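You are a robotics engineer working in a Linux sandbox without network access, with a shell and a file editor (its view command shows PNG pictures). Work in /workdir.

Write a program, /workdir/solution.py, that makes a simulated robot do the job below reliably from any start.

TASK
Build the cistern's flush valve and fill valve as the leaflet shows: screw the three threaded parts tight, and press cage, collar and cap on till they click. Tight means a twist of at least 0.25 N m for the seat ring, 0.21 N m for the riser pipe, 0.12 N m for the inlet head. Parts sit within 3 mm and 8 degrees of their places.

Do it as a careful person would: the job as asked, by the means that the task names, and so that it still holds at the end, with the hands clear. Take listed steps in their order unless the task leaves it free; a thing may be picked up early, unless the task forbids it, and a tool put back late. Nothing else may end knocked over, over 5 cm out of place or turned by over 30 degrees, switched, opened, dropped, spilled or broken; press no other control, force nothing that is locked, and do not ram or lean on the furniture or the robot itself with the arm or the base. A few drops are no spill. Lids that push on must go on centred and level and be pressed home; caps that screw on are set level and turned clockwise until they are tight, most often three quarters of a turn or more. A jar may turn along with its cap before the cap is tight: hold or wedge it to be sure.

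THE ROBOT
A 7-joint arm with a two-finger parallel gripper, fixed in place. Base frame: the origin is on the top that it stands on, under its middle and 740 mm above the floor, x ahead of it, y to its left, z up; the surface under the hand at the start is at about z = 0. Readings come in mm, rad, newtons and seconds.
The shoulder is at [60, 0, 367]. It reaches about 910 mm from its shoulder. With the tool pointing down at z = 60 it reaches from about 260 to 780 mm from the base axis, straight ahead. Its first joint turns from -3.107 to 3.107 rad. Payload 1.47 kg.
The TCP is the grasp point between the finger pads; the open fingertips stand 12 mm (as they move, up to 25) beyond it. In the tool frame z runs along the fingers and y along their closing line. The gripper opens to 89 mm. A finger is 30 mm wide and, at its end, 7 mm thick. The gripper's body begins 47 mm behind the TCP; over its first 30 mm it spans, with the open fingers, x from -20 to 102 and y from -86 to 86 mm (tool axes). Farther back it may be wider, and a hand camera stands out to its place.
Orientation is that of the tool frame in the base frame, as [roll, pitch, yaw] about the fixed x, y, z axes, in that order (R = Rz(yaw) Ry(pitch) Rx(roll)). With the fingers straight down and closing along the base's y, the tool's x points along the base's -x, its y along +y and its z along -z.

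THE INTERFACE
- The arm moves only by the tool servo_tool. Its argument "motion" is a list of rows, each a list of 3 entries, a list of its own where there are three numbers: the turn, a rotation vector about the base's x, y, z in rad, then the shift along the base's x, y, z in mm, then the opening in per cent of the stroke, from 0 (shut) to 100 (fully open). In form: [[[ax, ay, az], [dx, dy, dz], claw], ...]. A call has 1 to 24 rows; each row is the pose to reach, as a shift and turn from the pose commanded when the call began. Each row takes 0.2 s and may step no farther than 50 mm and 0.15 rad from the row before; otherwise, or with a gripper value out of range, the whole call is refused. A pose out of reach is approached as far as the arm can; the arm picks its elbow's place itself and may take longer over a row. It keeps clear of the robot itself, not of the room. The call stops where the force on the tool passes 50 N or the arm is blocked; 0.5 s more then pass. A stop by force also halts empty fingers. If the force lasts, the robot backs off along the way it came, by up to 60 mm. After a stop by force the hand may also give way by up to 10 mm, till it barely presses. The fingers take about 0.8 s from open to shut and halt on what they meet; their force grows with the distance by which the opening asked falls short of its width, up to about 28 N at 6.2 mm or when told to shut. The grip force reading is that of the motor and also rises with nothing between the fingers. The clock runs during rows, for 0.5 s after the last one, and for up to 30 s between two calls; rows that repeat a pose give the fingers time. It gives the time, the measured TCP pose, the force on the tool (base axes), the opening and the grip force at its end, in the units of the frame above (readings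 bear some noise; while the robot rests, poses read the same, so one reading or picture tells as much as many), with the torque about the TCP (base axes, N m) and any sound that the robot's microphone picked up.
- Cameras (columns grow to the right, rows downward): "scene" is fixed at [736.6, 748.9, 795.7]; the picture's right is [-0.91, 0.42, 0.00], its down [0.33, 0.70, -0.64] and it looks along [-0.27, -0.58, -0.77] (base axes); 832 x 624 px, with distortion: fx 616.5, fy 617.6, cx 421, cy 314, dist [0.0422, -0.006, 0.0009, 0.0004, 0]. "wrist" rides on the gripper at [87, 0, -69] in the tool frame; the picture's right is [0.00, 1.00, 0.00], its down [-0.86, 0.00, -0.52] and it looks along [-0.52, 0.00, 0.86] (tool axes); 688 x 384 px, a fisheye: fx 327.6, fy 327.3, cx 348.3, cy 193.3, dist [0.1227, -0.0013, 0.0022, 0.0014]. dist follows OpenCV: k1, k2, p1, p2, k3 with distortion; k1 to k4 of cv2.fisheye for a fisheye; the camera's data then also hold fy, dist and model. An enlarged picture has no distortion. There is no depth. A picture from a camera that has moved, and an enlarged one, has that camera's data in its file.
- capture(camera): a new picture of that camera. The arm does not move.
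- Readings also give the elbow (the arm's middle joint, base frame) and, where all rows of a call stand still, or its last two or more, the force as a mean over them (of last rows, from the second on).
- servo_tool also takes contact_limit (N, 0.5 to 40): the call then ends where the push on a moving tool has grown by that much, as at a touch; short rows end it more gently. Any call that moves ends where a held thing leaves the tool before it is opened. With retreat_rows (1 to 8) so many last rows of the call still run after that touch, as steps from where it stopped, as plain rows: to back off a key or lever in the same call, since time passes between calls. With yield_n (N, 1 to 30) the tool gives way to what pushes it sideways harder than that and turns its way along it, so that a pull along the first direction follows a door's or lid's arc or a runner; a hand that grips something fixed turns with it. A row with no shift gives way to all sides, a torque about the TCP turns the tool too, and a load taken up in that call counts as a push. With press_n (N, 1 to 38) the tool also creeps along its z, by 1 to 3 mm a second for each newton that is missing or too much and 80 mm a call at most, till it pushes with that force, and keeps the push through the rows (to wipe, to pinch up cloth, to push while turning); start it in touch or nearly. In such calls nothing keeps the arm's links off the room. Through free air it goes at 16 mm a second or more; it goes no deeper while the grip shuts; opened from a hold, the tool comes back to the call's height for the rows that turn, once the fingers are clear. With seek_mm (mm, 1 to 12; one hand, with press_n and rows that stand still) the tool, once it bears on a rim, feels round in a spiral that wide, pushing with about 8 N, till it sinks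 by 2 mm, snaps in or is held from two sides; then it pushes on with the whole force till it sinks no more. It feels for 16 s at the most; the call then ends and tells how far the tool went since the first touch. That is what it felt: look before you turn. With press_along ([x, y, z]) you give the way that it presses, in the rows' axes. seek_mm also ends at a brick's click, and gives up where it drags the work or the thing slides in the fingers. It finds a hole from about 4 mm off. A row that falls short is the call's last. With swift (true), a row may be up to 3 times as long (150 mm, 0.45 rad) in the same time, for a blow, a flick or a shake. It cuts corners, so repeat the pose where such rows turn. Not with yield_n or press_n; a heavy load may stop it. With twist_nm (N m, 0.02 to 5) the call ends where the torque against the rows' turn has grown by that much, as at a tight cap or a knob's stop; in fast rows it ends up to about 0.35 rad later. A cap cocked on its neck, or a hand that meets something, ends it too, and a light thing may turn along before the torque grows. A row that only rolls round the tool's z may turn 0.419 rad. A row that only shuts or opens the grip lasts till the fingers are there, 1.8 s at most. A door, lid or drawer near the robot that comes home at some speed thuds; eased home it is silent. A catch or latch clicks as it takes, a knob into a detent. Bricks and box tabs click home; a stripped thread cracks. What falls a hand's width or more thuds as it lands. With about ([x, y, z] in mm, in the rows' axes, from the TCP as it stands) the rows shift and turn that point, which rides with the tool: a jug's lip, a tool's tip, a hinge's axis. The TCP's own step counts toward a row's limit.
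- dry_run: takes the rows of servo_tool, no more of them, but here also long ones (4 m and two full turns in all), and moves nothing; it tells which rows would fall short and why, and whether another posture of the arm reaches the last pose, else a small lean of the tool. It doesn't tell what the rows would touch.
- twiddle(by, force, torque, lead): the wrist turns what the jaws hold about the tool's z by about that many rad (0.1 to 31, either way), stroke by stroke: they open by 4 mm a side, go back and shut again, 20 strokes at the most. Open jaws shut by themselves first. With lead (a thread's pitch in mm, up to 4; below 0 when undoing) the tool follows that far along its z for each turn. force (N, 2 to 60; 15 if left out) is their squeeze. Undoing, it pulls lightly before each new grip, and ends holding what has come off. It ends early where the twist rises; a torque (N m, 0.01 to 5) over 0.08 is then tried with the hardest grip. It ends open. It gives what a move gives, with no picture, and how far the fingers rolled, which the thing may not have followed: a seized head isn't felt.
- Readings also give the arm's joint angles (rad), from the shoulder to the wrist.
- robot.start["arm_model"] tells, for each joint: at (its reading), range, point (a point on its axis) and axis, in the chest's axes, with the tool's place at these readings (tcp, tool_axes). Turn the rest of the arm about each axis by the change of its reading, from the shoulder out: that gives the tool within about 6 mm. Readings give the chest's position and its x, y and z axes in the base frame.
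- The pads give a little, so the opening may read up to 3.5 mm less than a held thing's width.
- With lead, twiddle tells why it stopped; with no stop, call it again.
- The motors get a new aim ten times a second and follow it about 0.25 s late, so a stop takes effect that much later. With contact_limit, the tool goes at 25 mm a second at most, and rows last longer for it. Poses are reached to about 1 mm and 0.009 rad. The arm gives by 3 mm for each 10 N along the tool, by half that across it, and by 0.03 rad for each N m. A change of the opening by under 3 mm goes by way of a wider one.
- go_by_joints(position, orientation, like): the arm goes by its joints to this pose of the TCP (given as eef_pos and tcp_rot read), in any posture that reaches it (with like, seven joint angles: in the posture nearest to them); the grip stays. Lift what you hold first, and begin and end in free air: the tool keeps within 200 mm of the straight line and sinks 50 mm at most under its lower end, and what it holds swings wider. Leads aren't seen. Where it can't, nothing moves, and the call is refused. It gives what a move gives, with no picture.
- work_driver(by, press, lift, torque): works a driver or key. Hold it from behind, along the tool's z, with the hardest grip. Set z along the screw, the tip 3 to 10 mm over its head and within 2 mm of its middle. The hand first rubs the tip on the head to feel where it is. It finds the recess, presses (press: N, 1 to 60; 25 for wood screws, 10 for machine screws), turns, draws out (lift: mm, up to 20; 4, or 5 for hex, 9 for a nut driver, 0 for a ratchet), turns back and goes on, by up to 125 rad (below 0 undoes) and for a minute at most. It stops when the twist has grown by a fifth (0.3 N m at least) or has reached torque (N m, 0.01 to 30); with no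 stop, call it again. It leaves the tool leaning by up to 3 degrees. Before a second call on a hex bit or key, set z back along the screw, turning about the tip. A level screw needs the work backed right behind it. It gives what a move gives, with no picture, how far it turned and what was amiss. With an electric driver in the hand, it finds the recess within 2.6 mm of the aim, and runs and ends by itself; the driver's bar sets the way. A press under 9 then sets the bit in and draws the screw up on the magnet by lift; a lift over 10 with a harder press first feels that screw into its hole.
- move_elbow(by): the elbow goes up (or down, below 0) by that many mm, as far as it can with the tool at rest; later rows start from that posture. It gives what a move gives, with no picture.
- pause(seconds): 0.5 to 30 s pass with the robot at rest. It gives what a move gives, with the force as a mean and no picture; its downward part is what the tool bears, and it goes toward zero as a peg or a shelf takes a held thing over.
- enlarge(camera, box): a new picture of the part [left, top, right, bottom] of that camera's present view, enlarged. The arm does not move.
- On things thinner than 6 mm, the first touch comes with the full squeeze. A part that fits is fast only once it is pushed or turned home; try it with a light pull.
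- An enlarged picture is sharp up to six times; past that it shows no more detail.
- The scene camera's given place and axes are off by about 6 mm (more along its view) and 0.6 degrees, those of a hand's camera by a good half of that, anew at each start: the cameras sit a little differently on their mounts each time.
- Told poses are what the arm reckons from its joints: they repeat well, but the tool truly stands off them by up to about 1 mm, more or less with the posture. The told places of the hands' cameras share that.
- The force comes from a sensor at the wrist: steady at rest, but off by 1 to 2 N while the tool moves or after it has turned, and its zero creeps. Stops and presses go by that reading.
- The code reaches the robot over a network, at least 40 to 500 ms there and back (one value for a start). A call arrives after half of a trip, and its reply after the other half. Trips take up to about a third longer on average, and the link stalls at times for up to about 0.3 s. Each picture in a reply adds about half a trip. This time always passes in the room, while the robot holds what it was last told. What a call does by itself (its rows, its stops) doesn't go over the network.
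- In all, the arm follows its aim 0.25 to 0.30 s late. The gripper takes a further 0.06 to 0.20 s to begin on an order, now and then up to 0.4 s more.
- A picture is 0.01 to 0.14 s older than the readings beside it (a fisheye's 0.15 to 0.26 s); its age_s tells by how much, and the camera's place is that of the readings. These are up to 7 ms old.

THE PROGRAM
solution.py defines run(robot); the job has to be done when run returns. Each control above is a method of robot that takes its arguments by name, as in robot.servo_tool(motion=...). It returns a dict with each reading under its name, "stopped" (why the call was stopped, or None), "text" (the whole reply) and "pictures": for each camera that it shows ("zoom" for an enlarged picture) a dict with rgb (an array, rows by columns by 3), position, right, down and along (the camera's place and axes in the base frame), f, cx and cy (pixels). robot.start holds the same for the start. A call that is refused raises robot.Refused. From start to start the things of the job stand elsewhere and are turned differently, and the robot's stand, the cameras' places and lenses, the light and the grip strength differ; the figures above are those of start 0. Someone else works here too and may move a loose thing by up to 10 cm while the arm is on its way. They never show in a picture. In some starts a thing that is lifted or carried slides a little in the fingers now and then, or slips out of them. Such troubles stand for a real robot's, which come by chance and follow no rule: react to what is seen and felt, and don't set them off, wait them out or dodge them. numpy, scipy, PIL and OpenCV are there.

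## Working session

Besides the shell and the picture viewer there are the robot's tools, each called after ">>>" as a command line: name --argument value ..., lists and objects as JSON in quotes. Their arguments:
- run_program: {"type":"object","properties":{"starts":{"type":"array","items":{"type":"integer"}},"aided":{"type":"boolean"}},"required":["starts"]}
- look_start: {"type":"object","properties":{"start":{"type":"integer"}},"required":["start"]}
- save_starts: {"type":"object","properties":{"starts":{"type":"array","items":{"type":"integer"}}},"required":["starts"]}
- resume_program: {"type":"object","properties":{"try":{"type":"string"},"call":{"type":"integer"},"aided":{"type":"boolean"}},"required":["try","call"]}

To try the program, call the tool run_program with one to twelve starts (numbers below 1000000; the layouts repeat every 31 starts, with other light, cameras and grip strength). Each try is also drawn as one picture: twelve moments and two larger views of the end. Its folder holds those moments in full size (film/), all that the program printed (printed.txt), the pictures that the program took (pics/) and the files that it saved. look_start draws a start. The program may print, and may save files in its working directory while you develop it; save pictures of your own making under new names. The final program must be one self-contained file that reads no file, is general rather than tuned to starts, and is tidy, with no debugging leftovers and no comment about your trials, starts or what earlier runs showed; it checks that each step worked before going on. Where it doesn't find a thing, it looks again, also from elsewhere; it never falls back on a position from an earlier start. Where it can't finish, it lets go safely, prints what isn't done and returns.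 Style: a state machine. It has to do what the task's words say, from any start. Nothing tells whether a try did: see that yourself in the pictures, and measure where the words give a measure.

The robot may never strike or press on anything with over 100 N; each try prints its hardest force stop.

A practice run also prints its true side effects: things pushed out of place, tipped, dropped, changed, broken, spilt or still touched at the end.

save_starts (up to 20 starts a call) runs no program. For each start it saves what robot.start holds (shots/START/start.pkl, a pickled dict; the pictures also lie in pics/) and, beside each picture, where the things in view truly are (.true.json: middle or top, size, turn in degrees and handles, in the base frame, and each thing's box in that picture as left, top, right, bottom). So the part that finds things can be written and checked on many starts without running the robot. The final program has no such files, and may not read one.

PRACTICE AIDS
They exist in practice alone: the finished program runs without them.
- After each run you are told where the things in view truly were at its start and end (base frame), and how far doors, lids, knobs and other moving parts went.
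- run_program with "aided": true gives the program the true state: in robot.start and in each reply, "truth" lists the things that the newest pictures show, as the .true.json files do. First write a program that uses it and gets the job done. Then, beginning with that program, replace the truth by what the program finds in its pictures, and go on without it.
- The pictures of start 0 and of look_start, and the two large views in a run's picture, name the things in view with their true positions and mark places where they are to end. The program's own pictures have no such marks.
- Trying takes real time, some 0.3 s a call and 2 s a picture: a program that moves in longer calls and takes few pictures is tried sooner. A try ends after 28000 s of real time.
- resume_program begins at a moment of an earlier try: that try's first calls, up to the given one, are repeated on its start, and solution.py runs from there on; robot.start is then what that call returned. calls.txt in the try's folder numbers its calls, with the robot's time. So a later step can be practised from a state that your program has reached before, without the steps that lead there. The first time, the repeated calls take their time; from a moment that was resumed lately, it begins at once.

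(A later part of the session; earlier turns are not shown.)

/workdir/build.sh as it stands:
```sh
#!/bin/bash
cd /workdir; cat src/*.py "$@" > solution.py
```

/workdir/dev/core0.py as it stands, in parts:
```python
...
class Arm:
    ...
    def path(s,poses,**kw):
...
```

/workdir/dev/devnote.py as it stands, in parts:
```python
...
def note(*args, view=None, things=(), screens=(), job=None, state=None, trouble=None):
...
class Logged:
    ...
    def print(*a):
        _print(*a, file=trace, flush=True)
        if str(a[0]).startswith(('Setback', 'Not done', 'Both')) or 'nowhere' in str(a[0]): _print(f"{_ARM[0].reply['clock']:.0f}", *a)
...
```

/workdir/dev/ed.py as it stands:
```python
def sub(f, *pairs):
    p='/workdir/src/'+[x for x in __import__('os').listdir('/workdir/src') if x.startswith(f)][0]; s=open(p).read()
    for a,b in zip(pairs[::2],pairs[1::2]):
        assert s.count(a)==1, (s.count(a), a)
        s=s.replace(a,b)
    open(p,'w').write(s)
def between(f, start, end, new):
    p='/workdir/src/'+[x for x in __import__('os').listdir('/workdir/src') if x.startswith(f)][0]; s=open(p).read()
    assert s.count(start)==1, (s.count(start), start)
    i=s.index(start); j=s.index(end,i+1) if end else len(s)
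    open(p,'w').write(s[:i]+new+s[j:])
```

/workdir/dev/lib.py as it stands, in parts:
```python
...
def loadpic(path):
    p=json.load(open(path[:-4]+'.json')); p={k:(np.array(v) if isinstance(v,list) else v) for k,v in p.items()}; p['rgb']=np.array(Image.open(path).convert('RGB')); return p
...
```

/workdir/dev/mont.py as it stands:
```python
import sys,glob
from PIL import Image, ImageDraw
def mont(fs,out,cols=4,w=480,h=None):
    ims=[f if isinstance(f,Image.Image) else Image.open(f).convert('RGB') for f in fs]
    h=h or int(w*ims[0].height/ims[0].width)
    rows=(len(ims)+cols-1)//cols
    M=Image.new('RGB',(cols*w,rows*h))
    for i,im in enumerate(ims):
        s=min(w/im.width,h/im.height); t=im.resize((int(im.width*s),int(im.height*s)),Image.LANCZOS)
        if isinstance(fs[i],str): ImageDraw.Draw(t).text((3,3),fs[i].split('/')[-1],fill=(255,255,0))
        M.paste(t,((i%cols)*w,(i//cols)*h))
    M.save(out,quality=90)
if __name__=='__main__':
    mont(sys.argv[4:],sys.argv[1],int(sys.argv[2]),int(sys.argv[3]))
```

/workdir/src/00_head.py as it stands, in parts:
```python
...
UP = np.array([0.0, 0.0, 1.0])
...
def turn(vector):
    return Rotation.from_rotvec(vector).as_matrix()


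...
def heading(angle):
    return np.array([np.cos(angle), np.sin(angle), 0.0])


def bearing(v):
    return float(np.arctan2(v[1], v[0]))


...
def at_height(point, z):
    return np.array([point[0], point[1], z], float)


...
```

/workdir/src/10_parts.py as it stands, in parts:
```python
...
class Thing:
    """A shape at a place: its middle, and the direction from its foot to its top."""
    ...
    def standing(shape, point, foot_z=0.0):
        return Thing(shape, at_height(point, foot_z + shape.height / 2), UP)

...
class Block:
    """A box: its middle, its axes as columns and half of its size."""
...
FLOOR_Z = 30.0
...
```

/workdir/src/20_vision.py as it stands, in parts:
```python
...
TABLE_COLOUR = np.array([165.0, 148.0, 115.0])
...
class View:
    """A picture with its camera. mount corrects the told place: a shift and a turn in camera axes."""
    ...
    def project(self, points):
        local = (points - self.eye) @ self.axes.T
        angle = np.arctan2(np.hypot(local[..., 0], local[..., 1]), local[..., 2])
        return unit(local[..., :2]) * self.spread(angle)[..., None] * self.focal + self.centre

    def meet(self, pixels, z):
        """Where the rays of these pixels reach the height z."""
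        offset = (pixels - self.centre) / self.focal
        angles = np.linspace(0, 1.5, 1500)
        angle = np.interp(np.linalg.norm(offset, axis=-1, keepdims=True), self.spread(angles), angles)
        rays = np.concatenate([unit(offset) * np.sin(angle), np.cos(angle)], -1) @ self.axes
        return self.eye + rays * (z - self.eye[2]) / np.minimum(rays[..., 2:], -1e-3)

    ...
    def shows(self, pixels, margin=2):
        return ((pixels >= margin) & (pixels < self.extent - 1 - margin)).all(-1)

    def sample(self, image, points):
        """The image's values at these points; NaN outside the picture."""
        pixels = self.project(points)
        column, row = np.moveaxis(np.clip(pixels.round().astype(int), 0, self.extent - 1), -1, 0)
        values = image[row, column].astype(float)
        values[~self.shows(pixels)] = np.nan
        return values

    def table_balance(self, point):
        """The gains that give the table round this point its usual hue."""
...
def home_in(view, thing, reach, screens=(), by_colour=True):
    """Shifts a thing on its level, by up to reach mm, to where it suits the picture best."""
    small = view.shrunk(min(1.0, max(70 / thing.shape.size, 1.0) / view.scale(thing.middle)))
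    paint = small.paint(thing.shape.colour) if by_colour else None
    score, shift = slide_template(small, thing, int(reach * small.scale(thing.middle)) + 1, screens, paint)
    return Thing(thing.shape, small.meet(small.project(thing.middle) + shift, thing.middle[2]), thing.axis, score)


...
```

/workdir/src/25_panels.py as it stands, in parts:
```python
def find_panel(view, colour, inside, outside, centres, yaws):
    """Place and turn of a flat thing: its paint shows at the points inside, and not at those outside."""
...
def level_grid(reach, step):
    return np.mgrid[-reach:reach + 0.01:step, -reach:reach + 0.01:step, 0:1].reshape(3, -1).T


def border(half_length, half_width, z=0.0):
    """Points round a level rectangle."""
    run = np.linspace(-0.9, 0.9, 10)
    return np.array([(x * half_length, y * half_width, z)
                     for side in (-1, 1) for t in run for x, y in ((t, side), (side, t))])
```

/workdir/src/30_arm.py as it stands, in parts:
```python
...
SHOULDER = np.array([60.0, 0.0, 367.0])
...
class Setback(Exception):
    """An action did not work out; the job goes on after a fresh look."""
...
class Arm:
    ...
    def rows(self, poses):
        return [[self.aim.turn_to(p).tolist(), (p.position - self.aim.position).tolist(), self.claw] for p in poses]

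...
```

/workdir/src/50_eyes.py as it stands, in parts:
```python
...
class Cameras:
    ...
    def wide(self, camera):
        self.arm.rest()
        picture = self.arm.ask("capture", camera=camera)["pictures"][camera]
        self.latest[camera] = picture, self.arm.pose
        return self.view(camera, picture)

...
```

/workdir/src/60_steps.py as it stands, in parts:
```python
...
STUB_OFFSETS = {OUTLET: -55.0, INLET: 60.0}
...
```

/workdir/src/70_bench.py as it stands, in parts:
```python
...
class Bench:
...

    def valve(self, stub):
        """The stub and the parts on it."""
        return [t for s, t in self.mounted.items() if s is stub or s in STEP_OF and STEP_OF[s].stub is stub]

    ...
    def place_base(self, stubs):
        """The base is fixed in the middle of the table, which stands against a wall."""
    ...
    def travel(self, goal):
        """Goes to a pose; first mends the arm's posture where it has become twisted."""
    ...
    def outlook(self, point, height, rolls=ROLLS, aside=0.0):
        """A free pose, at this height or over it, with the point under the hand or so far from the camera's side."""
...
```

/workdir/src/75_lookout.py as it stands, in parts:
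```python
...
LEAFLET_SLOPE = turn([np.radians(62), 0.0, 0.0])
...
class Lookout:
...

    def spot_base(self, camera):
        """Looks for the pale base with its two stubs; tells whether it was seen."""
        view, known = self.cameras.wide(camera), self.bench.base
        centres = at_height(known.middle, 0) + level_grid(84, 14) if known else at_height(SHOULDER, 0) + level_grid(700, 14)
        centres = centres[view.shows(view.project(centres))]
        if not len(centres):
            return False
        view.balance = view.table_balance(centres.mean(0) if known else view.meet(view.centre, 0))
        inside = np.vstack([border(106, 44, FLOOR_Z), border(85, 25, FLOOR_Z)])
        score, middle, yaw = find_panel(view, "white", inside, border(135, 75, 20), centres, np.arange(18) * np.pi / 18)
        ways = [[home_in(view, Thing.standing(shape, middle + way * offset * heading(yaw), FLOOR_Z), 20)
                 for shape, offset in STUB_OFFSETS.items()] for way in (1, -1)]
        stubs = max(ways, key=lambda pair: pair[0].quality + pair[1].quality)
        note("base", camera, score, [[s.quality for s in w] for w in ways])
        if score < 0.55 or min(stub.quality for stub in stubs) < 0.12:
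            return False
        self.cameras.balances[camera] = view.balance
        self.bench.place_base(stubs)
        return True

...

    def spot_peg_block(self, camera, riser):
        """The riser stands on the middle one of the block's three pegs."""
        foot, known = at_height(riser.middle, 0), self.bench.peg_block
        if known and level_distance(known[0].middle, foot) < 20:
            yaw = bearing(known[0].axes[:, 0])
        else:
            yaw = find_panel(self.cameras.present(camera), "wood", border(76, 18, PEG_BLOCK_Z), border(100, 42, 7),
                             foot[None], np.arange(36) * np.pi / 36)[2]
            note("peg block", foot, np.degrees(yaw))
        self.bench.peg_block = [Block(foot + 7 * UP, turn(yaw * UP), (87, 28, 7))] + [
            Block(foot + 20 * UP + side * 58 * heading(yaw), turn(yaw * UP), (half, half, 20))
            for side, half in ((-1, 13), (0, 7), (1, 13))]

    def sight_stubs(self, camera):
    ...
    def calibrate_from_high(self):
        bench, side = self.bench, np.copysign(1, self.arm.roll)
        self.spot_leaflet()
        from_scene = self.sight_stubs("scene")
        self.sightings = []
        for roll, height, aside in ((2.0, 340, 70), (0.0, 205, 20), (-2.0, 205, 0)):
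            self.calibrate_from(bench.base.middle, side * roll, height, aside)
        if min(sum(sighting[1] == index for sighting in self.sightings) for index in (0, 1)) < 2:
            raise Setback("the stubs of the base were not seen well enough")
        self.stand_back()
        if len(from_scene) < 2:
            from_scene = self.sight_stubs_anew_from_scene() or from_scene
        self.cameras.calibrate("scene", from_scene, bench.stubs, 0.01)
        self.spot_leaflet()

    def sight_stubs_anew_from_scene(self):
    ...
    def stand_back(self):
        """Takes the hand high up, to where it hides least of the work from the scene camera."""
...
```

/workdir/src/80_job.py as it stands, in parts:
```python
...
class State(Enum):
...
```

```bash
cd /workdir; ls runs/047_start223/pics/*scene.png; python3 dev/mont.py v/m.png 2 700 $(ls runs/047_start223/pics/*scene.png | head -4); cat src/50_eyes.py; grep -n -A28 "def paint" src/20_vision.py; grep -n -A14 "def table_balance" src/20_vision.py; grep -n -B1 -A16 "^PAINTS\|^COLOURS" src/*.py
```

```text
runs/047_start223/pics/000_scene.png
runs/047_start223/pics/001_scene.png
runs/047_start223/pics/028_scene.png
runs/047_start223/pics/031_scene.png
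runs/047_start223/pics/071_scene.png
runs/047_start223/pics/092_scene.png
runs/047_start223/pics/111_scene.png
runs/047_start223/pics/128_scene.png
# ---------------------------------------------------------------------------------------- cameras

MOUNT_DOUBTS = {"scene": np.array([8, 8, 20, 0.01, 0.01, 0.01]), "wrist": np.array([3.5, 3.5, 4, 0.005, 0.005, 0.005])}


class Cameras:
    """Takes pictures, and knows how each camera truly sits and how it tints."""

    def __init__(self, arm):
        self.arm = arm
        self.mounts = {name: np.zeros(6) for name in MOUNT_DOUBTS}
        self.balances = {name: np.ones(3) for name in MOUNT_DOUBTS}
        self.latest = {}

    def view(self, camera, picture):
        return View(picture, self.mounts[camera], self.balances[camera])

    def wide(self, camera):
        self.arm.rest()
        picture = self.arm.ask("capture", camera=camera)["pictures"][camera]
        self.latest[camera] = picture, self.arm.pose
        return self.view(camera, picture)

    def present(self, camera):
        """The camera where it is now, with an old picture."""
        picture, then = self.latest[camera]
        view, now = self.view(camera, picture), self.arm.pose
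        if camera == "wrist":
            change = now.rotation @ then.rotation.T
            view.eye, view.axes = now.position + change @ (view.eye - then.position), view.axes @ change.T
        return view

    def close_up(self, camera, thing, margin):
        """An enlarged picture of the thing and of margin mm round it; None if it is out of view."""
        self.arm.rest()
        view = self.present(camera)
        if not view.shows(view.project(thing.middle)):
            return None
        hull = view.project(thing.revolve(thing.shape.radius, np.array([[0], [thing.shape.height]]), np.arange(12) / 1.9))
        middle = (hull.min(0) + hull.max(0)) / 2
        half = np.maximum(np.ptp(hull, axis=0) / 2 + margin * view.scale(thing.middle), view.extent[0] / 11)
        box = np.clip([middle - half, middle + half], 0, view.extent).astype(int)
        return self.view(camera, self.arm.ask("enlarge", camera=camera, box=box.ravel().tolist())["pictures"]["zoom"])

    def calibrate(self, camera, sightings, things, doubt):
        """Finds the camera's mount, and the level places of the things, from sightings
        (view, index of the thing, pixel of its middle, its distance). Returns the things."""
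        def placed(x):
            return [thing.moved(at_height(x[6 + 2 * i:] * doubt, 0)) for i, thing in enumerate(things)]

        def residuals(x):
            errors = []
            for view, index, pixel, distance in sightings:
                view.remount(x[:6] * MOUNT_DOUBTS[camera])
                point = placed(x)[index].middle
                errors += [*(view.project(point) - pixel) / view.scale(point) / (0.2 + distance / 2000),
                           (np.linalg.norm(point - view.eye) / distance - 1) / 0.01]
            return np.concatenate([x, errors / (1 + np.square(errors) / 9) ** 0.25])

        x = least_squares(residuals, np.zeros(6 + 2 * len(things))).x
        self.mounts[camera] = x[:6] * MOUNT_DOUBTS[camera]
        note("mount", camera, self.mounts[camera][:3], 1000 * self.mounts[camera][3:], [t.foot for t in placed(x)], np.abs(residuals(x)).max())
        return placed(x)


94:    def paint(self, colour):
95-        middle, width, dull, vivid, dark, bright = PAINTS[colour]
96-        hue, saturation, value = self.hsv
97-        return ((np.abs((hue - middle + 180) % 360 - 180) <= width) & (saturation >= dull)
98-                & (saturation <= vivid) & (value >= dark) & (value <= bright)).astype(np.float32)
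99-
100-    @cached_property
101-    def gradients(self):
102-        smooth = cv2.GaussianBlur(np.log(self.rgb + 25), (0, 0), 0.9)
103-        return cv2.Sobel(smooth, cv2.CV_32F, 1, 0) / 8, cv2.Sobel(smooth, cv2.CV_32F, 0, 1) / 8
104-
105-    @cached_property
106-    def edge_maps(self):
107-        """For each direction of an edge's normal, how surely such an edge passes each pixel."""
108-        gx, gy = self.gradients
109-        cosine, sine = (gx * gx - gy * gy).sum(2), 2 * (gx * gy).sum(2)
110-        strength = np.hypot(cosine, sine) ** 0.5
111-        ridge = strength / (cv2.dilate(strength, np.ones((3, 3), np.uint8)) + 1e-6)
112-        sure = np.clip((strength - 0.01) / 0.03, 0, 1) * np.clip(2 * ridge - 0.5, 0, 1)
113-        doubled = np.arctan2(sine, cosine)
114-        return [sure * np.clip(1.7 - np.abs(wrap(doubled - 2 * np.pi * k / DIRECTIONS)) * 1.6, 0, 1)
115-                for k in range(DIRECTIONS)]
116-
117-    def outline(self, thing, spacing, screens=()):
118-        """The thing's visible edges: points, their pixels and their normals in the picture."""
119-        points, tangents = thing.edges(self.eye, spacing)
120-        for screen in screens:
121-            seen = ~screen.hides(points, self.eye)
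122-            points, tangents = points[seen], tangents[seen]
77:    def table_balance(self, point):
78-        """The gains that give the table round this point its usual hue."""
79-        colours = self.sample(cv2.blur(self.rgb, (3, 3)), at_height(point, 0) + level_grid(400, 12)) + 1.0
80-        tints = np.log(colours / colours[:, 1:2])[np.isfinite(colours[:, 0])]
81-        usual = np.log(TABLE_COLOUR / TABLE_COLOUR[1])
82-        for _ in range(6):
83-            off = np.linalg.norm(tints - usual, axis=1)
84-            usual = np.median(tints[off <= np.quantile(off, 0.3)], 0)
85-        return TABLE_COLOUR / TABLE_COLOUR[1] / np.exp(usual)
86-
87-    @cached_property
88-    def hsv(self):
89-        hue, saturation, value = cv2.split(cv2.cvtColor(
90-            cv2.GaussianBlur(self.rgb, (0, 0), 0.7) * self.balance.astype(np.float32), cv2.COLOR_RGB2HSV))
91-        table = (np.abs(hue - 40) < 12) & (np.abs(saturation - 0.31) < 0.07)
src/20_vision.py-4-# in a picture that is balanced so that the table has TABLE_COLOUR.
src/20_vision.py:5:PAINTS = {
src/20_vision.py-6-    "red": (2, 12, 0.48, 1.0, 0.2, 9), "orange": (19, 9, 0.67, 1.0, 0.25, 9),
src/20_vision.py-7-    "yellow": (44, 11, 0.6, 1.0, 0.3, 9), "green": (112, 32, 0.3, 1.0, 0.12, 9),
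src/20_vision.py-8-    "teal": (176, 22, 0.3, 1.0, 0.12, 9), "blue": (217, 17, 0.35, 1.0, 0.12, 9),
src/20_vision.py-9-    "black": (0, 180, 0.0, 0.5, 0.0, 0.45), "grey": (0, 180, 0.0, 0.19, 0.35, 1.05),
src/20_vision.py-10-    "white": (0, 180, 0.0, 0.22, 0.8, 9), "wood": (27, 8, 0.45, 0.8, 0.3, 9),
src/20_vision.py-11-}
src/20_vision.py-12-TABLE_COLOUR = np.array([165.0, 148.0, 115.0])
src/20_vision.py-13-DIRECTIONS = 8
src/20_vision.py-14-
src/20_vision.py-15-
src/20_vision.py-16-class View:
src/20_vision.py-17-    """A picture with its camera. mount corrects the told place: a shift and a turn in camera axes."""
src/20_vision.py-18-
src/20_vision.py-19-    def __init__(self, picture, mount=np.zeros(6), balance=np.ones(3)):
src/20_vision.py-20-        self.picture, self.balance = picture, balance
src/20_vision.py-21-        self.rgb = np.asarray(picture["rgb"], np.float32)
```

View /workdir/v/m.png

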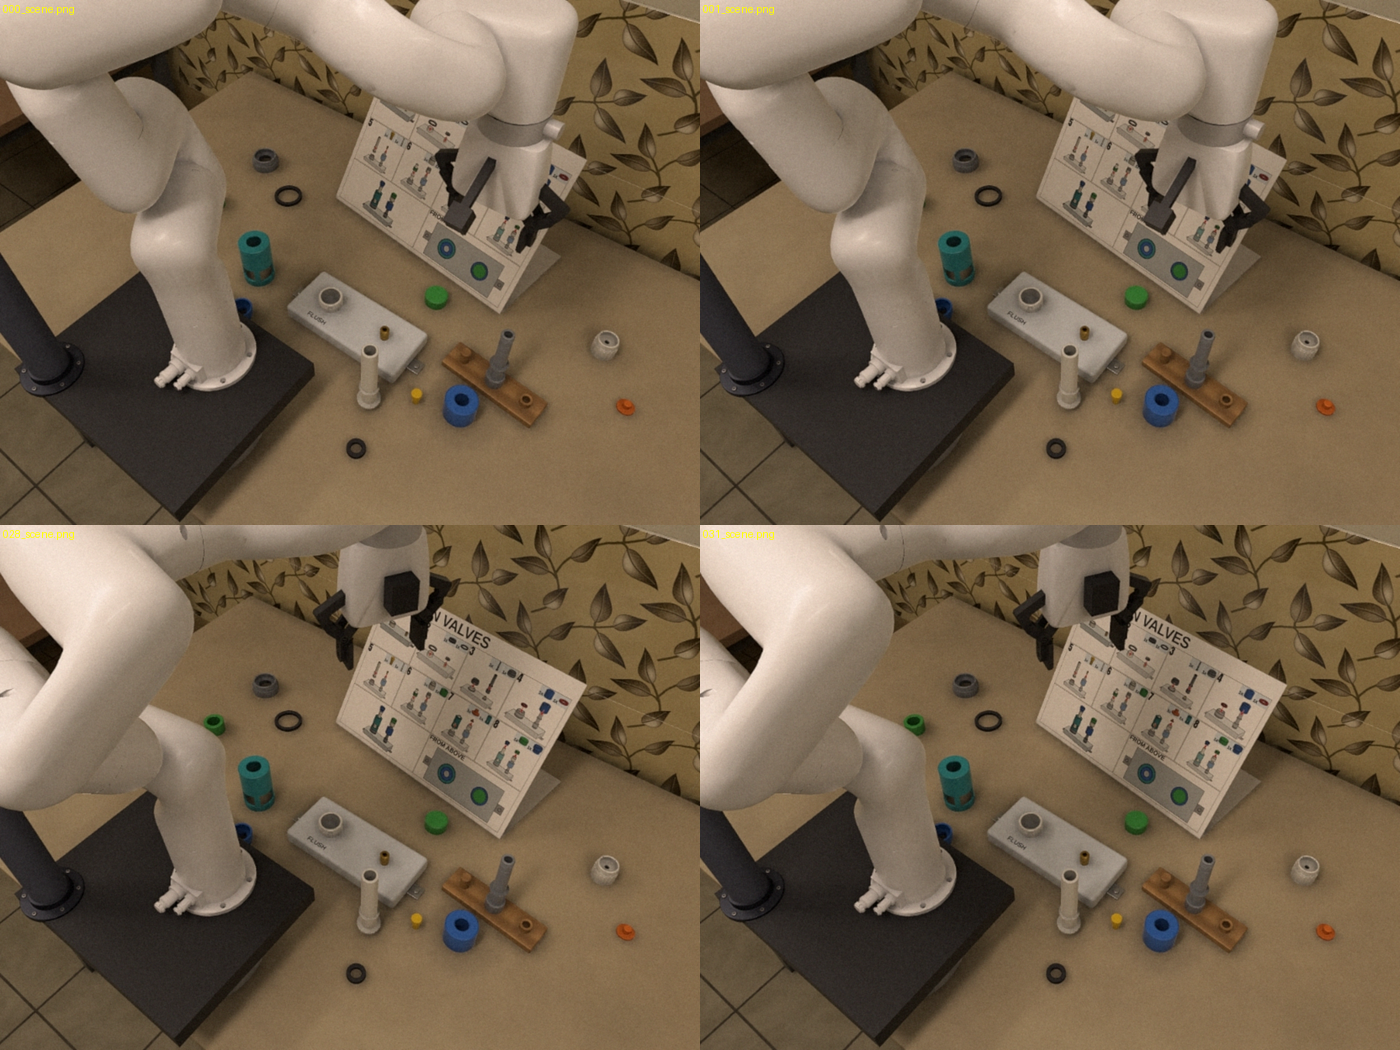

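```bash
cd /workdir; ls shots | wc -l; ls -d runs/*/pics/000_scene.png | wc -l; sed -n 60,93p src/20_vision.py; grep -n -A8 "def table_balance" dev/src_old*/20_vision.py | head -40
cat > dev/bal.py <<'E'
exec(open('/workdir/dev/lib.py').read())
v=View(loadpic('/workdir/runs/047_start223/pics/028_scene.png'))
print('table_balance', v.table_balance(np.array([280,-100,0.])))
for name,p in (('table',[450,-400,0]),('table',[100,-350,0]),('base',[280,-100,30]),('leaflet',[560,60,100]),('slab',[0,-80,102])):
    c=v.sample(cv2.blur(v.rgb,(7,7)),np.array([p],float))[0]; print(name,c,np.log(c/c[1]), TABLE_COLOUR/TABLE_COLOUR[1]/(c/c[1]))
print(np.log(TABLE_COLOUR/TABLE_COLOUR[1]))
E
python3 dev/bal.py
```

```text
31
93
        rays = np.concatenate([unit(offset) * np.sin(angle), np.cos(angle)], -1) @ self.axes
        return self.eye + rays * (z - self.eye[2]) / np.minimum(rays[..., 2:], -1e-3)

    def scale(self, point):
        return self.focal[0] / np.linalg.norm(point - self.eye)

    def shows(self, pixels, margin=2):
        return ((pixels >= margin) & (pixels < self.extent - 1 - margin)).all(-1)

    def sample(self, image, points):
        """The image's values at these points; NaN outside the picture."""
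        pixels = self.project(points)
        column, row = np.moveaxis(np.clip(pixels.round().astype(int), 0, self.extent - 1), -1, 0)
        values = image[row, column].astype(float)
        values[~self.shows(pixels)] = np.nan
        return values

    def table_balance(self, point):
        """The gains that give the table round this point its usual hue."""
        colours = self.sample(cv2.blur(self.rgb, (3, 3)), at_height(point, 0) + level_grid(400, 12)) + 1.0
        tints = np.log(colours / colours[:, 1:2])[np.isfinite(colours[:, 0])]
        usual = np.log(TABLE_COLOUR / TABLE_COLOUR[1])
        for _ in range(6):
            off = np.linalg.norm(tints - usual, axis=1)
            usual = np.median(tints[off <= np.quantile(off, 0.3)], 0)
        return TABLE_COLOUR / TABLE_COLOUR[1] / np.exp(usual)

    @cached_property
    def hsv(self):
        hue, saturation, value = cv2.split(cv2.cvtColor(
            cv2.GaussianBlur(self.rgb, (0, 0), 0.7) * self.balance.astype(np.float32), cv2.COLOR_RGB2HSV))
        table = (np.abs(hue - 40) < 12) & (np.abs(saturation - 0.31) < 0.07)
        return hue, saturation, value / max(np.median(value[table] if table.mean() > 0.05 else value), 1.0)

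dev/src_old1/20_vision.py:74:    def table_balance(self, point):
dev/src_old1/20_vision.py-75-        """The gains that give the table round this point its usual hue."""
dev/src_old1/20_vision.py-76-        grid = np.mgrid[-240:241:8, -240:241:8, 0:1].reshape(3, -1).T + at_height(point, 0)
dev/src_old1/20_vision.py-77-        colours = self.sample(cv2.blur(self.rgb, (3, 3)), grid) + 1.0
dev/src_old1/20_vision.py-78-        tints = np.log(colours / colours[:, 1:2])[np.isfinite(colours[:, 0])]
dev/src_old1/20_vision.py-79-        usual = np.median(tints, 0)
dev/src_old1/20_vision.py-80-        for _ in range(4):
dev/src_old1/20_vision.py-81-            off = np.linalg.norm(tints - usual, axis=1)
dev/src_old1/20_vision.py-82-            usual = np.median(tints[off <= np.median(off)], 0)
--
dev/src_old2/20_vision.py:77:    def table_balance(self, point):
dev/src_old2/20_vision.py-78-        """The gains that give the table round this point its usual hue."""
dev/src_old2/20_vision.py-79-        grid = np.mgrid[-240:241:8, -240:241:8, 0:1].reshape(3, -1).T + at_height(point, 0)
dev/src_old2/20_vision.py-80-        colours = self.sample(cv2.blur(self.rgb, (3, 3)), grid) + 1.0
dev/src_old2/20_vision.py-81-        tints = np.log(colours / colours[:, 1:2])[np.isfinite(colours[:, 0])]
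dev/src_old2/20_vision.py-82-        usual = np.median(tints, 0)
dev/src_old2/20_vision.py-83-        for _ in range(4):
dev/src_old2/20_vision.py-84-            off = np.linalg.norm(tints - usual, axis=1)
dev/src_old2/20_vision.py-85-            usual = np.median(tints[off <= np.median(off)], 0)
--
dev/src_old3/20_vision.py:77:    def table_balance(self, point):
dev/src_old3/20_vision.py-78-        """The gains that give the table round this point its usual hue."""
dev/src_old3/20_vision.py-79-        grid = np.mgrid[-240:241:8, -240:241:8, 0:1].reshape(3, -1).T + at_height(point, 0)
dev/src_old3/20_vision.py-80-        colours = self.sample(cv2.blur(self.rgb, (3, 3)), grid) + 1.0
dev/src_old3/20_vision.py-81-        tints = np.log(colours / colours[:, 1:2])[np.isfinite(colours[:, 0])]
dev/src_old3/20_vision.py-82-        usual = np.median(tints, 0)
dev/src_old3/20_vision.py-83-        for _ in range(4):
dev/src_old3/20_vision.py-84-            off = np.linalg.norm(tints - usual, axis=1)
dev/src_old3/20_vision.py-85-            usual = np.median(tints[off <= np.median(off)], 0)
--
dev/src_old4/20_vision.py:77:    def table_balance(self, point):
dev/src_old4/20_vision.py-78-        """The gains that give the table round this point its usual hue."""
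dev/src_old4/20_vision.py-79-        grid = np.mgrid[-240:241:8, -240:241:8, 0:1].reshape(3, -1).T + at_height(point, 0)
dev/src_old4/20_vision.py-80-        colours = self.sample(cv2.blur(self.rgb, (3, 3)), grid) + 1.0
dev/src_old4/20_vision.py-81-        tints = np.log(colours / colours[:, 1:2])[np.isfinite(colours[:, 0])]
dev/src_old4/20_vision.py-82-        usual = np.median(tints, 0)
dev/src_old4/20_vision.py-83-        for _ in range(4):
dev/src_old4/20_vision.py-84-            off = np.linalg.norm(tints - usual, axis=1)
dev/src_old4/20_vision.py-85-            usual = np.median(tints[off <= np.median(off)], 0)
--
table_balance [0.98  1.    0.909]
table [133.408 108.082  76.755] [ 0.211  0.    -0.342] [0.903 1.    1.094]
table [138.    113.     80.633] [ 0.2    0.    -0.337] [0.913 1.    1.089]
base [137.408 126.449 112.551] [ 0.083  0.    -0.116] [1.026 1.    0.873]
leaflet [160.388 140.612 120.796] [ 0.132  0.    -0.152] [0.977 1.    0.904]
slab [39.49  34.429 31.286] [ 0.137  0.    -0.096] [0.972 1.    0.855]
[ 0.109  0.    -0.252]
```

```bash
cd /workdir; cp -r src dev/src_old6; cat > dev/bal.py <<'E'
exec(open('/workdir/dev/lib.py').read())
import re
def new_balance(self, point):
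    colours = self.sample(cv2.blur(self.rgb, (3, 3)), at_height(point, 0) + level_grid(400, 16)) + 1.0
    tints = np.log(colours / colours[:, 1:2])[np.isfinite(colours[:, 0])]
    usual = np.log(TABLE_COLOUR / TABLE_COLOUR[1])
    table, neutral = (np.linalg.norm(tints - (tints - share * usual)[:, None], axis=2) < reach for share, reach in ((0, 0.05), (0.85, 0.07)))
    best = np.argmax(table.mean(1) * (neutral.mean(1) + 0.02))
    return np.exp(usual - np.median(tints[table[best]], 0)), table[best].mean(), neutral[best].mean()
seen=set(); rows=[]
for d in sorted(glob.glob('/workdir/runs/*_start*'),reverse=True):
    s=int(d.split('start')[1])
    if s in seen or not os.path.exists(d+'/trace.txt'): continue
    m=[l for l in open(d+'/trace.txt') if 'mount wrist' in l]
    if not m: continue
    seen.add(s)
    g=re.findall(r'\[([^\]]*)\]',m[-1]); a,b=[np.array(x.split(),float) for x in g[2:4]]
    mid=(a+b)/2
    files=sorted(glob.glob(d+'/pics/0*_scene.png'))[1:3]+sorted(glob.glob(d+'/pics/0*_wrist.png'))[:2]
    for f in files:
        v=View(loadpic(f)); cam=f.split('_')[-1][:-4]
        for kind,p in (('centre',v.meet(v.centre,0)),('base',mid)):
            try:
                old=v.table_balance(p); new,t,n=new_balance(v,p)
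            except Exception as e: print(f,kind,e); continue
            rows.append((s,cam,f.split('/')[-1],kind,np.log(old)[[0,2]],np.log(new)[[0,2]],t,n))
pickle.dump(rows,open('/workdir/dev/bal.pkl','wb'))
print(len(seen),len(rows))
for s in sorted(seen):
    for cam in ('scene','wrist'):
        R=[r for r in rows if r[0]==s and r[1]==cam]
        if not R: continue
        med=np.median([r[5] for r in R],0)
        for r in R:
            if np.linalg.norm(r[4]-med)>0.05 or np.linalg.norm(r[5]-med)>0.05: print(r,'median',med)
for cam in ('scene','wrist'):
    A=np.array([r[5] for r in rows if r[1]==cam]); print(cam,A.mean(0),A.std(0),A.min(0),A.max(0)); print(np.quantile([r[6:] for r in rows if r[1]==cam],[0,.05,.5],axis=0))
E
time python3 dev/bal.py 2>&1 | cut -c1-200 | tail -60
```

```text
85 680
(223, 'scene', '001_scene.png', 'centre', array([-0.019, -0.094]), array([-0.097,  0.092]), np.float64(0.44076383476227593), np.float64(0.40257209664848015)) median [-0.097  0.089]
(223, 'scene', '001_scene.png', 'base', array([-0.017, -0.102]), array([-0.096,  0.089]), np.float64(0.488135593220339), np.float64(0.37457627118644066)) median [-0.097  0.089]
(223, 'scene', '028_scene.png', 'centre', array([-0.021, -0.09 ]), array([-0.097,  0.089]), np.float64(0.4392049883086516), np.float64(0.4029618082618862)) median [-0.097  0.089]
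(223, 'scene', '028_scene.png', 'base', array([-0.021, -0.094]), array([-0.096,  0.087]), np.float64(0.4830508474576271), np.float64(0.373728813559322)) median [-0.097  0.089]
scene [ 0.021 -0.015] [0.035 0.035] [-0.097 -0.103] [0.098 0.092]
[[0.378 0.118]
 [0.465 0.159]
 [0.626 0.231]]
wrist [ 0.031 -0.026] [0.033 0.037] [-0.06  -0.121] [0.127 0.062]
[[0.209 0.014]
 [0.374 0.097]
 [0.563 0.239]]
real	5m17.885s
user	4m4.110s
sys	1m13.122s
```

```bash
cd /workdir; grep -h " leaflet " runs/*/trace.txt | awk '{print $3}' | sort -n | head -12 | tr '\n' ' '; echo; awk '$1>335 && $1<420' runs/047_start223/trace.txt | grep -v "refresh" | cut -c1-200; grep "refresh guide cage" runs/047_start223/trace.txt | head; cat src/65_grips.py
```

```text
0.15 0.20 0.47 0.51 0.57 0.57 0.58 0.59 0.60 0.60 0.61 0.61 
 340.1 in hand [13.9 0.35 28.51] [-0.603 -0.006 -0.798] moved [-0.335 0.521 0.207] 0.88  <n088>
 344.6 set down [159.62 -519.41 15.47] [0.006 0.002 1.000] 0.94 (-0.20, 0.10, 1.00) 
 347.0 ===== DECIDE outlet gasket inlet filter call 204 real 777 cpu 201
 347.0 ===== PICK outlet gasket overflow collar call 204 real 785 cpu 206
 347.0 grip ([143.21 0.57 39.72 -0.78 0.35 0.36], -0.50, 11.52, False, 3.22, 56, 73.98) 
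 363.0 grip ([143.21 0.56 39.72 -0.78 0.35 0.36], -0.50, 11.52, False, 3.20, 56, 66.05) 
 366.4 identify wrist guide cage 0.24 ((guide cage, 0.35)) [243.39 149.73 46.5] [0.000 0.000 -1.000]  <n089>
 366.4 identify wrist overflow collar 0.67 ((fill float, 0.32), (overflow collar, 0.83)) [179.6 76.53 14] [0.000 0.000 1.000]  <n090>
 366.4 grip ([142.65 0.56 39.72 -0.78 0.35 0.36], -0.50, 11.52, False, 3.55, 56, 65.02) 
 373.0 gripped 39.90 40 28.00 (-0.10, -0.20, 0.60) [-0.103 0.063 -0.017] 
 374.4 ===== DECIDE outlet gasket overflow collar call 221 real 817 cpu 209
 374.4 ===== SET_DOWN outlet gasket overflow collar call 221 real 817 cpu 209
 375.4 in hand [10.89 0.4 23.2] [-0.472 -0.000 -0.882] moved [-0.627 0.397 0.208] 0.80  <n091>
 386.5 in hand [10.88 -0.41 22.87] [-0.478 0.002 -0.878] moved [-0.016 -0.809 -0.328] 0.88  <n092>
 390.7 set down [139.76 320.65 14.81] [-0.006 0.000 1.000] 0.72 (-0.30, -0.30, 0.50) 
 393.3 ===== DECIDE outlet gasket overflow collar call 232 real 851 cpu 213
 393.3 ===== PICK outlet gasket riser pipe call 232 real 857 cpu 218
 393.3 grip ([438.98 -0.92 139.16 -1.04 0.56 0.33], -0.65, 30.76, True, 4.66, 36, 76.78) 
 393.3 grip ([440.16 -0.94 135.6 1.86 0.96 0.29], 1.00, -38.09, False, 6.19, 36, 95.20) 
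 412.4 identify wrist riser pipe 0.51 ((riser pipe, 0.76)) [328.29 -343.53 81] [0.000 0.000 1.000]  <n093>
 412.4 grip ([439.87 -0.94 135.6 1.86 0.96 0.29], 1.00, -38.09, False, 4.04, 36, 93.65) 
 363.0 refresh guide cage None 
 366.4 refresh guide cage (0.15, [-1.91 -1.92 0]) 
 511.5 refresh guide cage None 
# ---------------------------------------------------------------------------------------- taking hold

TALL = 65.0
LEAST_GAP = 2.5
PITCHES = (0, 0.2, -0.2, 0.35, -0.35, 0.5, -0.5, 0.65, -0.65, 0.8, 1.0)


@dataclass(eq=False)
class Grip:
    """A way to take a thing: the hand's pose, the thing's width there, and the opening before."""
    thing: Thing
    pose: Pose
    width: float
    opening: float
    cost: float = 0.0
    slants_in: bool = False     # the hand comes along its fingers, and not straight down,
    run_up: float = 0.0         # and from so much higher than usual

    @property
    def hover(self):
        return self.above(max(self.thing.highest + 25, 48) + self.run_up)

    @property
    def lifted(self):
        """The riser has to go straight up, off its peg."""
        return self.pose.shifted((35 + self.run_up) * (UP if self.thing.shape is RISER else self.way_out))

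    @property
    def way_out(self):
        return self.pose.rotation[:, 2] / self.pose.rotation[2, 2] if self.slants_in else UP

    def above(self, z):
        """The pose on the way in at which no part of the hand is lower than z."""
        return self.pose.shifted(max(z - lowest_of_hand(self.pose, self.opening), 0.0) * self.way_out)

    def gap(self, obstacles):
        way = [self.lifted, self.hover.shifted(50 * UP), self.hover, *straight(self.hover, self.pose, 12)]
        return hand_clearances(way, self.opening, obstacles).min()

    def resembles(self, other):
        return self.thing.shape is other.thing.shape and np.linalg.norm(self.pose.turn_to(other.pose)) < 0.1


def between_fingers(pose, thing):
    """Where the thing is, in the tool's axes, once the fingers have shut on it."""
    held = pose.to_tool(thing)
    end = -1 if thing.shape.reversible and held.axis[2] > 0 else 1
    kept = [0, 1, 0] if abs(held.axis[1]) > 0.6 else [1, 0, 1]
    return Thing(thing.shape, held.middle * [1, 0, 1], end * unit(held.axis * kept))


def fits_fingers(held, width):
    balls = hand_balls(width)
    return (held.distance(balls[:, :3]) - balls[:, 3]).min() > -0.5


def resting_poses(held, width, fall=0.0):
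    """The hand's poses, at yaw 0, in which the held part comes to stand or else to lie on the table at the origin.
    The fingers may reach so much lower than the part, and a little more if it is squat."""
    shape, upright = held.shape, np.arctan2(held.axis[0], -held.axis[2]) if abs(held.axis[1]) < 0.6 else 0.0
    standing = [[np.clip(0, upright - lean, upright + lean)] for lean in shape.safe_lean * np.array([0, 0.5, 1])]
    lying = [wrap(upright + side * (np.pi / 2 - slope)) for slope in shape.lying_slopes() for side in (-1, 1)]
    for pitches in (*standing, lying):
        poses = []
        for pitch in pitches:
            if -0.85 < pitch < 1.15:
                pose = Pose(np.zeros(3), facing(0.0, pitch))
                thing = pose.to_world(held)
                poses.append(pose.shifted(-at_height(thing.middle, thing.lowest)))
        poses = [pose for pose in poses if lowest_of_hand(pose, width) > -fall - 7 * shape.safe_lean]
        if poses:
            return poses
    return []


def standing_grips(thing, floor, pitches=PITCHES, rolls=ROLLS, offsets=(0, -8, 8)):
    """Grips all round a part that stands; a pitched hand takes it with the lower corners of its fingers."""
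    step, azimuth = STEP_OF[thing.shape], bearing(thing.middle - SHOULDER)
    for pitch, roll in product(pitches, rolls):
        rotation = facing(azimuth + roll, pitch)
        for x in [-np.sign(pitch) * min(8 + 8 * abs(pitch), 12)] if pitch else offsets:
            pose = Pose(thing.point(step.grasp) - rotation @ [x, 0, tip_depth(step.width)], rotation)
            pose = pose.shifted(max(floor + 1.2 - lowest_of_hand(pose, step.width), 0) * UP)
            cost = roll_cost(roll) + (40 + 30 * abs(pitch) + 8 * abs(roll) if pitch else 1.2 * abs(x))
            for room in (16, 9):
                yield Grip(thing, pose, step.width, step.width + room, cost - 0.7 * room)


def cramped_grips(thing, floor):
    """Grips with the very edges of the fingers, for a part that stands right against something."""
    return standing_grips(thing, floor, [0], np.linspace(ROLLS[0], ROLLS[-1], 55), (-11.5, 11.5))


def far_grips(thing, floor):
    """Grips for a stretched arm, in which the ends of the fingers barely reach the part's widest place."""
    back = heading(bearing(SHOULDER - thing.middle))
    for grip, share in product(standing_grips(thing, floor, (0.7, 0.9), ROLLS[4:-4] / 4), (0.1, 0.2)):
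        yield replace(grip, pose=grip.pose.shifted(share * grip.width * back), cost=grip.cost + 250 * share)


def fallen_holds(thing):
    """Where the fingers can shut on a fallen part, as (roll, point, width): across a flank, or end to end."""
    shape, along = thing.shape, bearing(thing.axis) - bearing(thing.middle - SHOULDER)
    rolls = ROLLS[::2] if thing.lean > np.pi - UPRIGHT else wrap(along + np.array([0, np.pi]))
    for (r, z), (next_r, next_z) in shape.sides():
        if r == next_r and next_z - z > 3.5:
            heights = np.linspace(z, next_z, 4 + int((next_z - z) / 16))[1:-1]
            yield from ((roll, thing.point(height), 2 * r) for roll, height in product(rolls, heights))
    if shape.height < TALL and abs(thing.axis[2]) < 0.7:
        yield from ((wrap(along + side * np.pi / 2), thing.middle, shape.height) for side in (-1, 1))


def fallen_grips(thing, floor):
    """Grips on a part that leans, lies or stands on its head; those that let it be stood up at once come cheaper."""
    azimuth, holds = bearing(thing.middle - SHOULDER), [hold for hold in fallen_holds(thing) if abs(hold[0]) < 2.4]
    for (roll, point, width), pitch in product(holds, (-0.65, -0.5, -0.25, 0, 0.3, 0.6, 0.8, 1.0)):
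        rotation = facing(azimuth + roll, pitch)
        for x, depth in product((-11, -6, 0, 6, 11), (4, 8, 13)):
            pose = Pose(point - rotation @ [x, 0, tip_depth(width) - depth], rotation)
            held = between_fingers(pose, thing)
            rests = lowest_of_hand(pose, width) > floor + 1.2 and fits_fingers(held, width) and resting_poses(held, width)
            if rests:
                released = rests[0].to_world(held)
                outcome = 50 + 30 * released.lean if released.settled().lean < UPRIGHT else 200
                slant = max(abs(pitch), angle_between(rests[0].rotation[:, 2], -UP))
                spare = min(lowest_of_hand(rests[0], width), 4)
                cost = outcome + roll_cost(roll) + 20 * slant + 0.6 * abs(x) - depth - 4 * spare
                yield Grip(thing, pose, width, width + 16, cost)


def is_handy(thing, obstacles):
    """Whether a part can be taken from straight above, with room to spare."""
    return thing.lean < UPRIGHT and any(grip.pose.within(EASY_REACH) and grip.pose.cramp < 15 and grip.gap(obstacles) > 7
                                        for grip in standing_grips(thing, 0.0, [0]))


def best_grip(thing, obstacles, bias=lambda grip: 0.0):
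    """The easiest grip for which the hand has room, or None."""
    floor = max(z for z in (0.0, PEG_BLOCK_Z, FLOOR_Z) if z < max(thing.lowest, 0) + 3)
    obstacles = [o for o in obstacles if o.highest > thing.lowest + 3]
    grips = [grip for kind in ([standing_grips, cramped_grips, far_grips] if thing.lean < UPRIGHT else [fallen_grips])
             for grip in kind(thing, floor) if grip.pose.within(FULL_REACH) and grip.lifted.within(EASY_REACH)]
    best, least = None, np.inf
    for cost, grip in sorted(((grip.cost + bias(grip), grip) for grip in grips), key=lambda entry: entry[0]):
        if cost >= least:
            break
        if hand_clearances([grip.pose], grip.opening, obstacles)[0] < LEAST_GAP:
            continue
        strain = grip.pose.cramp + np.interp(grip.pose.stretch, [625, EASY_REACH, FULL_REACH], [0, 6.5, 100])
        pitch = grip.pose.rotation[2, 0]
        for slants_in, run_up in ((pitch < 0, 0), (pitch > 0, 0), (True, 50)) if pitch else ((False, 0),):
            option = replace(grip, slants_in=slants_in, run_up=run_up)
            gap = option.gap(obstacles)
            total = cost + strain + run_up / 10 + max(18 - gap, 0) + 2 * max(7 - gap, 0)
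            if gap > LEAST_GAP and total < least and option.gap([thing]) > 0.5:
                best, least = replace(option, cost=total), total
    return best


def best_resting_pose(held, width, spots, obstacles, near):
    """Where to put the held part down, so that it has room and can be taken well afterwards; or None."""
    room = np.full(len(spots), 45.0)
    for obstacle in obstacles:
        berth = 0 if max(obstacle.highest, held.shape.height) < TALL else 55
        room = np.minimum(room, obstacle.distance(spots + 8 * UP) - held.shape.radius - berth)
    costs = 0.05 * np.linalg.norm(spots - at_height(near, 0), axis=1) - 2 * room
    options = []
    for index, rest, roll in product(np.argsort(costs)[:60], resting_poses(held, width, 3.0), ROLLS[3:-3:2]):
        yaw = bearing(spots[index] - SHOULDER) + roll
        pose = rest.turned(turn(yaw * UP), np.zeros(3)).shifted(spots[index])
        if pose.within(EASY_REACH) and pose.shifted(100 * UP).within(EASY_REACH):
            slant = angle_between(pose.rotation[:, 2], -UP)
            options.append((costs[index] + 8 * abs(roll) + 20 * slant + pose.cramp, pose))
    gaps = hand_clearances([pose for _, pose in options], width + 16, obstacles, held)
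    ranked = sorted(((cost - 2 * min(gap, 30), pose) for (cost, pose), gap in zip(options, gaps) if gap > 6),
                    key=lambda entry: entry[0])
    for _, pose in ranked[:60:4]:
        thing = pose.to_world(held).settled()
        grip = thing.lean > UPRIGHT and best_grip(thing, obstacles)
        if is_handy(thing, obstacles) or grip and grip.cost < 165:
            return pose
    return ranked[0][1] if ranked else None
```

```bash
cd /workdir/dev; python3 - <<'E'
from ed import *
between('20','    def table_balance(self, point):','    @cached_property\n    def hsv', '''    def table_balance(self, point):
        """The gains that give the table round this point its usual hue. The table's tint is a common one
        that is warmer, by the usual amount, than another common one: that of the white and grey things."""
        colours = self.sample(cv2.blur(self.rgb, (3, 3)), at_height(point, 0) + level_grid(400, 16)) + 1.0
        tints = np.log(colours / colours[:, 1:2])[np.isfinite(colours[:, 0])]
        usual = np.log(TABLE_COLOUR / TABLE_COLOUR[1])
        excess = tints[::5, None] - tints
        table, neutral = np.linalg.norm(excess, axis=2) < 0.05, np.linalg.norm(excess - 0.85 * usual, axis=2) < 0.07
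        best = np.argmax(table.mean(1) * (neutral.mean(1) + 0.02))
        return np.exp(usual - np.median(tints[table[best]], 0))

''')
E
cd ..; sed -n 74,97p src/20_vision.py; cat dev/ed.py; sed -n '/def recover/,$p' src/80_job.py
```

```text
        values[~self.shows(pixels)] = np.nan
        return values

    def table_balance(self, point):
        """The gains that give the table round this point its usual hue. The table's tint is a common one
        that is warmer, by the usual amount, than another common one: that of the white and grey things."""
        colours = self.sample(cv2.blur(self.rgb, (3, 3)), at_height(point, 0) + level_grid(400, 16)) + 1.0
        tints = np.log(colours / colours[:, 1:2])[np.isfinite(colours[:, 0])]
        usual = np.log(TABLE_COLOUR / TABLE_COLOUR[1])
        excess = tints[::5, None] - tints
        table, neutral = np.linalg.norm(excess, axis=2) < 0.05, np.linalg.norm(excess - 0.85 * usual, axis=2) < 0.07
        best = np.argmax(table.mean(1) * (neutral.mean(1) + 0.02))
        return np.exp(usual - np.median(tints[table[best]], 0))

    @cached_property
    def hsv(self):
        hue, saturation, value = cv2.split(cv2.cvtColor(
            cv2.GaussianBlur(self.rgb, (0, 0), 0.7) * self.balance.astype(np.float32), cv2.COLOR_RGB2HSV))
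        table = (np.abs(hue - 40) < 12) & (np.abs(saturation - 0.31) < 0.07)
        return hue, saturation, value / max(np.median(value[table] if table.mean() > 0.05 else value), 1.0)

    def paint(self, colour):
        middle, width, dull, vivid, dark, bright = PAINTS[colour]
        hue, saturation, value = self.hsv
def sub(f, *pairs):
    p='/workdir/src/'+[x for x in __import__('os').listdir('/workdir/src') if x.startswith(f)][0]; s=open(p).read()
    for a,b in zip(pairs[::2],pairs[1::2]):
        assert s.count(a)==1, (s.count(a), a)
        s=s.replace(a,b)
    open(p,'w').write(s)
def between(f, start, end, new):
    p='/workdir/src/'+[x for x in __import__('os').listdir('/workdir/src') if x.startswith(f)][0]; s=open(p).read()
    assert s.count(start)==1, (s.count(start), start)
    i=s.index(start); j=s.index(end,i+1) if end else len(s)
    open(p,'w').write(s[:i]+new+s[j:])
    def recover(self):
        """Lets things come to rest and frees the hand; a part that was lost over its valve is looked for there."""
        arm, bench = self.arm, self.bench
        arm.act("pause", seconds=6.0 if arm.lost else 1.5)
        arm.check_hold()
        lost, arm.lost = arm.lost, None
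        if lost:
            bench.last_seen[lost.shape] = lost.middle
            if lost.shape is self.step.part and level_distance(lost.middle, self.on_valve(self.step, 0)) < 35:
                bench.mounted[lost.shape], self.tight = bench.home_of(self.step), False
        if not arm.held and arm.claw == 0:
            arm.open_to(arm.opening + 12)
        arm.feel([(arm.aim.shifted(20 * UP), 5)], 10)
        return State.DECIDE

    def give_up(self):
        if self.arm.held:
            self.set_down()
        return State.FINISH

    def finish(self):
        if self.calibrated:
            self.lookout.stand_back()
        return State.END


def run(robot):
    Job(robot).run()
```

```bash
cd /workdir/dev; python3 - <<'E'
from ed import *
between('75','    def spot_base(self, camera):','    def spot_peg_block', '''    def balanced_view(self, camera):
        """A new wide picture, from which the camera's tint is learnt."""
        view, base = self.cameras.wide(camera), self.bench.base
        point = base.middle if base and view.shows(view.project(base.middle)) else view.meet(view.centre, 0)
        view.balance = self.cameras.balances[camera] = view.table_balance(point)
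        return view

    def spot_base(self, camera):
        """Looks for the pale base with its two stubs; tells whether it was seen."""
        view, known = self.balanced_view(camera), self.bench.base
        centres = at_height(known.middle, 0) + level_grid(84, 14) if known else at_height(SHOULDER, 0) + level_grid(700, 14)
        centres = centres[view.shows(view.project(centres))]
        if not len(centres):
            return False
        inside = np.vstack([border(106, 44, FLOOR_Z), border(85, 25, FLOOR_Z)])
        score, middle, yaw = find_panel(view, "white", inside, border(135, 75, 20), centres, np.arange(18) * np.pi / 18)
        ways = [[home_in(view, Thing.standing(shape, middle + way * offset * heading(yaw), FLOOR_Z), 20)
                 for shape, offset in STUB_OFFSETS.items()] for way in (1, -1)]
        stubs = max(ways, key=lambda pair: pair[0].quality + pair[1].quality)
        note("base", camera, score, [[s.quality for s in w] for w in ways], view.balance)
        if score < 0.55 or min(stub.quality for stub in stubs) < 0.12:
            return False
        self.bench.place_base(stubs)
        return True

    def spot_leaflet(self, camera):
        """Looks for the leaflet on its stand behind the base; tells whether it was seen."""
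        def on_sheet(points):
            return points @ LEAFLET_SLOPE.T + 132 * UP

        score, middle, yaw = find_panel(
            self.balanced_view(camera), "white", on_sheet(np.vstack([border(203, 141), border(170, 110)])),
            on_sheet(border(218, 156)), self.bench.behind_base + level_grid(200, 14),
            bearing(self.bench.base.axes[:, 0]) + np.arange(-6, 7) / 10)
        note("leaflet", score, middle + 27 * heading(yaw + np.pi / 2), np.degrees(yaw), camera)
        if score < 0.4:
            return False
        self.bench.leaflet = [Block(middle + 132 * UP, turn(yaw * UP) @ LEAFLET_SLOPE, (216, 158, 10)),
                              Block(middle + 125 * UP + 80 * heading(yaw + np.pi / 2), turn(yaw * UP), (216, 50, 125))]
        return True

    def find_leaflet(self):
        if self.spot_leaflet("scene"):
            return
        self.stand_back()
        if self.spot_leaflet("scene"):
            return
        self.bench.travel(self.bench.outlook(self.bench.behind_base, 430, aside=150))
        if not self.spot_leaflet("wrist"):
            raise Setback("the leaflet was not seen")

''')
sub('75','''        self.spot_leaflet()
        from_scene = self.sight_stubs("scene")
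''','''        self.find_leaflet()
        from_scene = self.sight_stubs("scene")
''','''bench.stubs, 0.01)
        self.spot_leaflet()
''','''bench.stubs, 0.01)
        self.spot_leaflet("scene")
''')
sub('70','''    def valve(self, stub):''','''    @property
    def behind_base(self):
        return at_height(self.base.middle + 300 * self.base.axes[:, 1], 0)

    def valve(self, stub):''')
E
cd ..; cat > dev/hleaf.py <<'E'


def hook(job):
    real = job.lookout.spot_leaflet
    job.lookout.spot_leaflet = lambda camera: (camera == "wrist" or job.bench.leaflet) and real(camera)
    job.surveyed_real = False
    job.survey = lambda: State.END
E
./build.sh dev/devnote.py dev/hleaf.py; python3 dev/smoke.py
```

```text
unused globals: ['os', 'run']
unused methods: []
smoke OK, reached move_elbow
```

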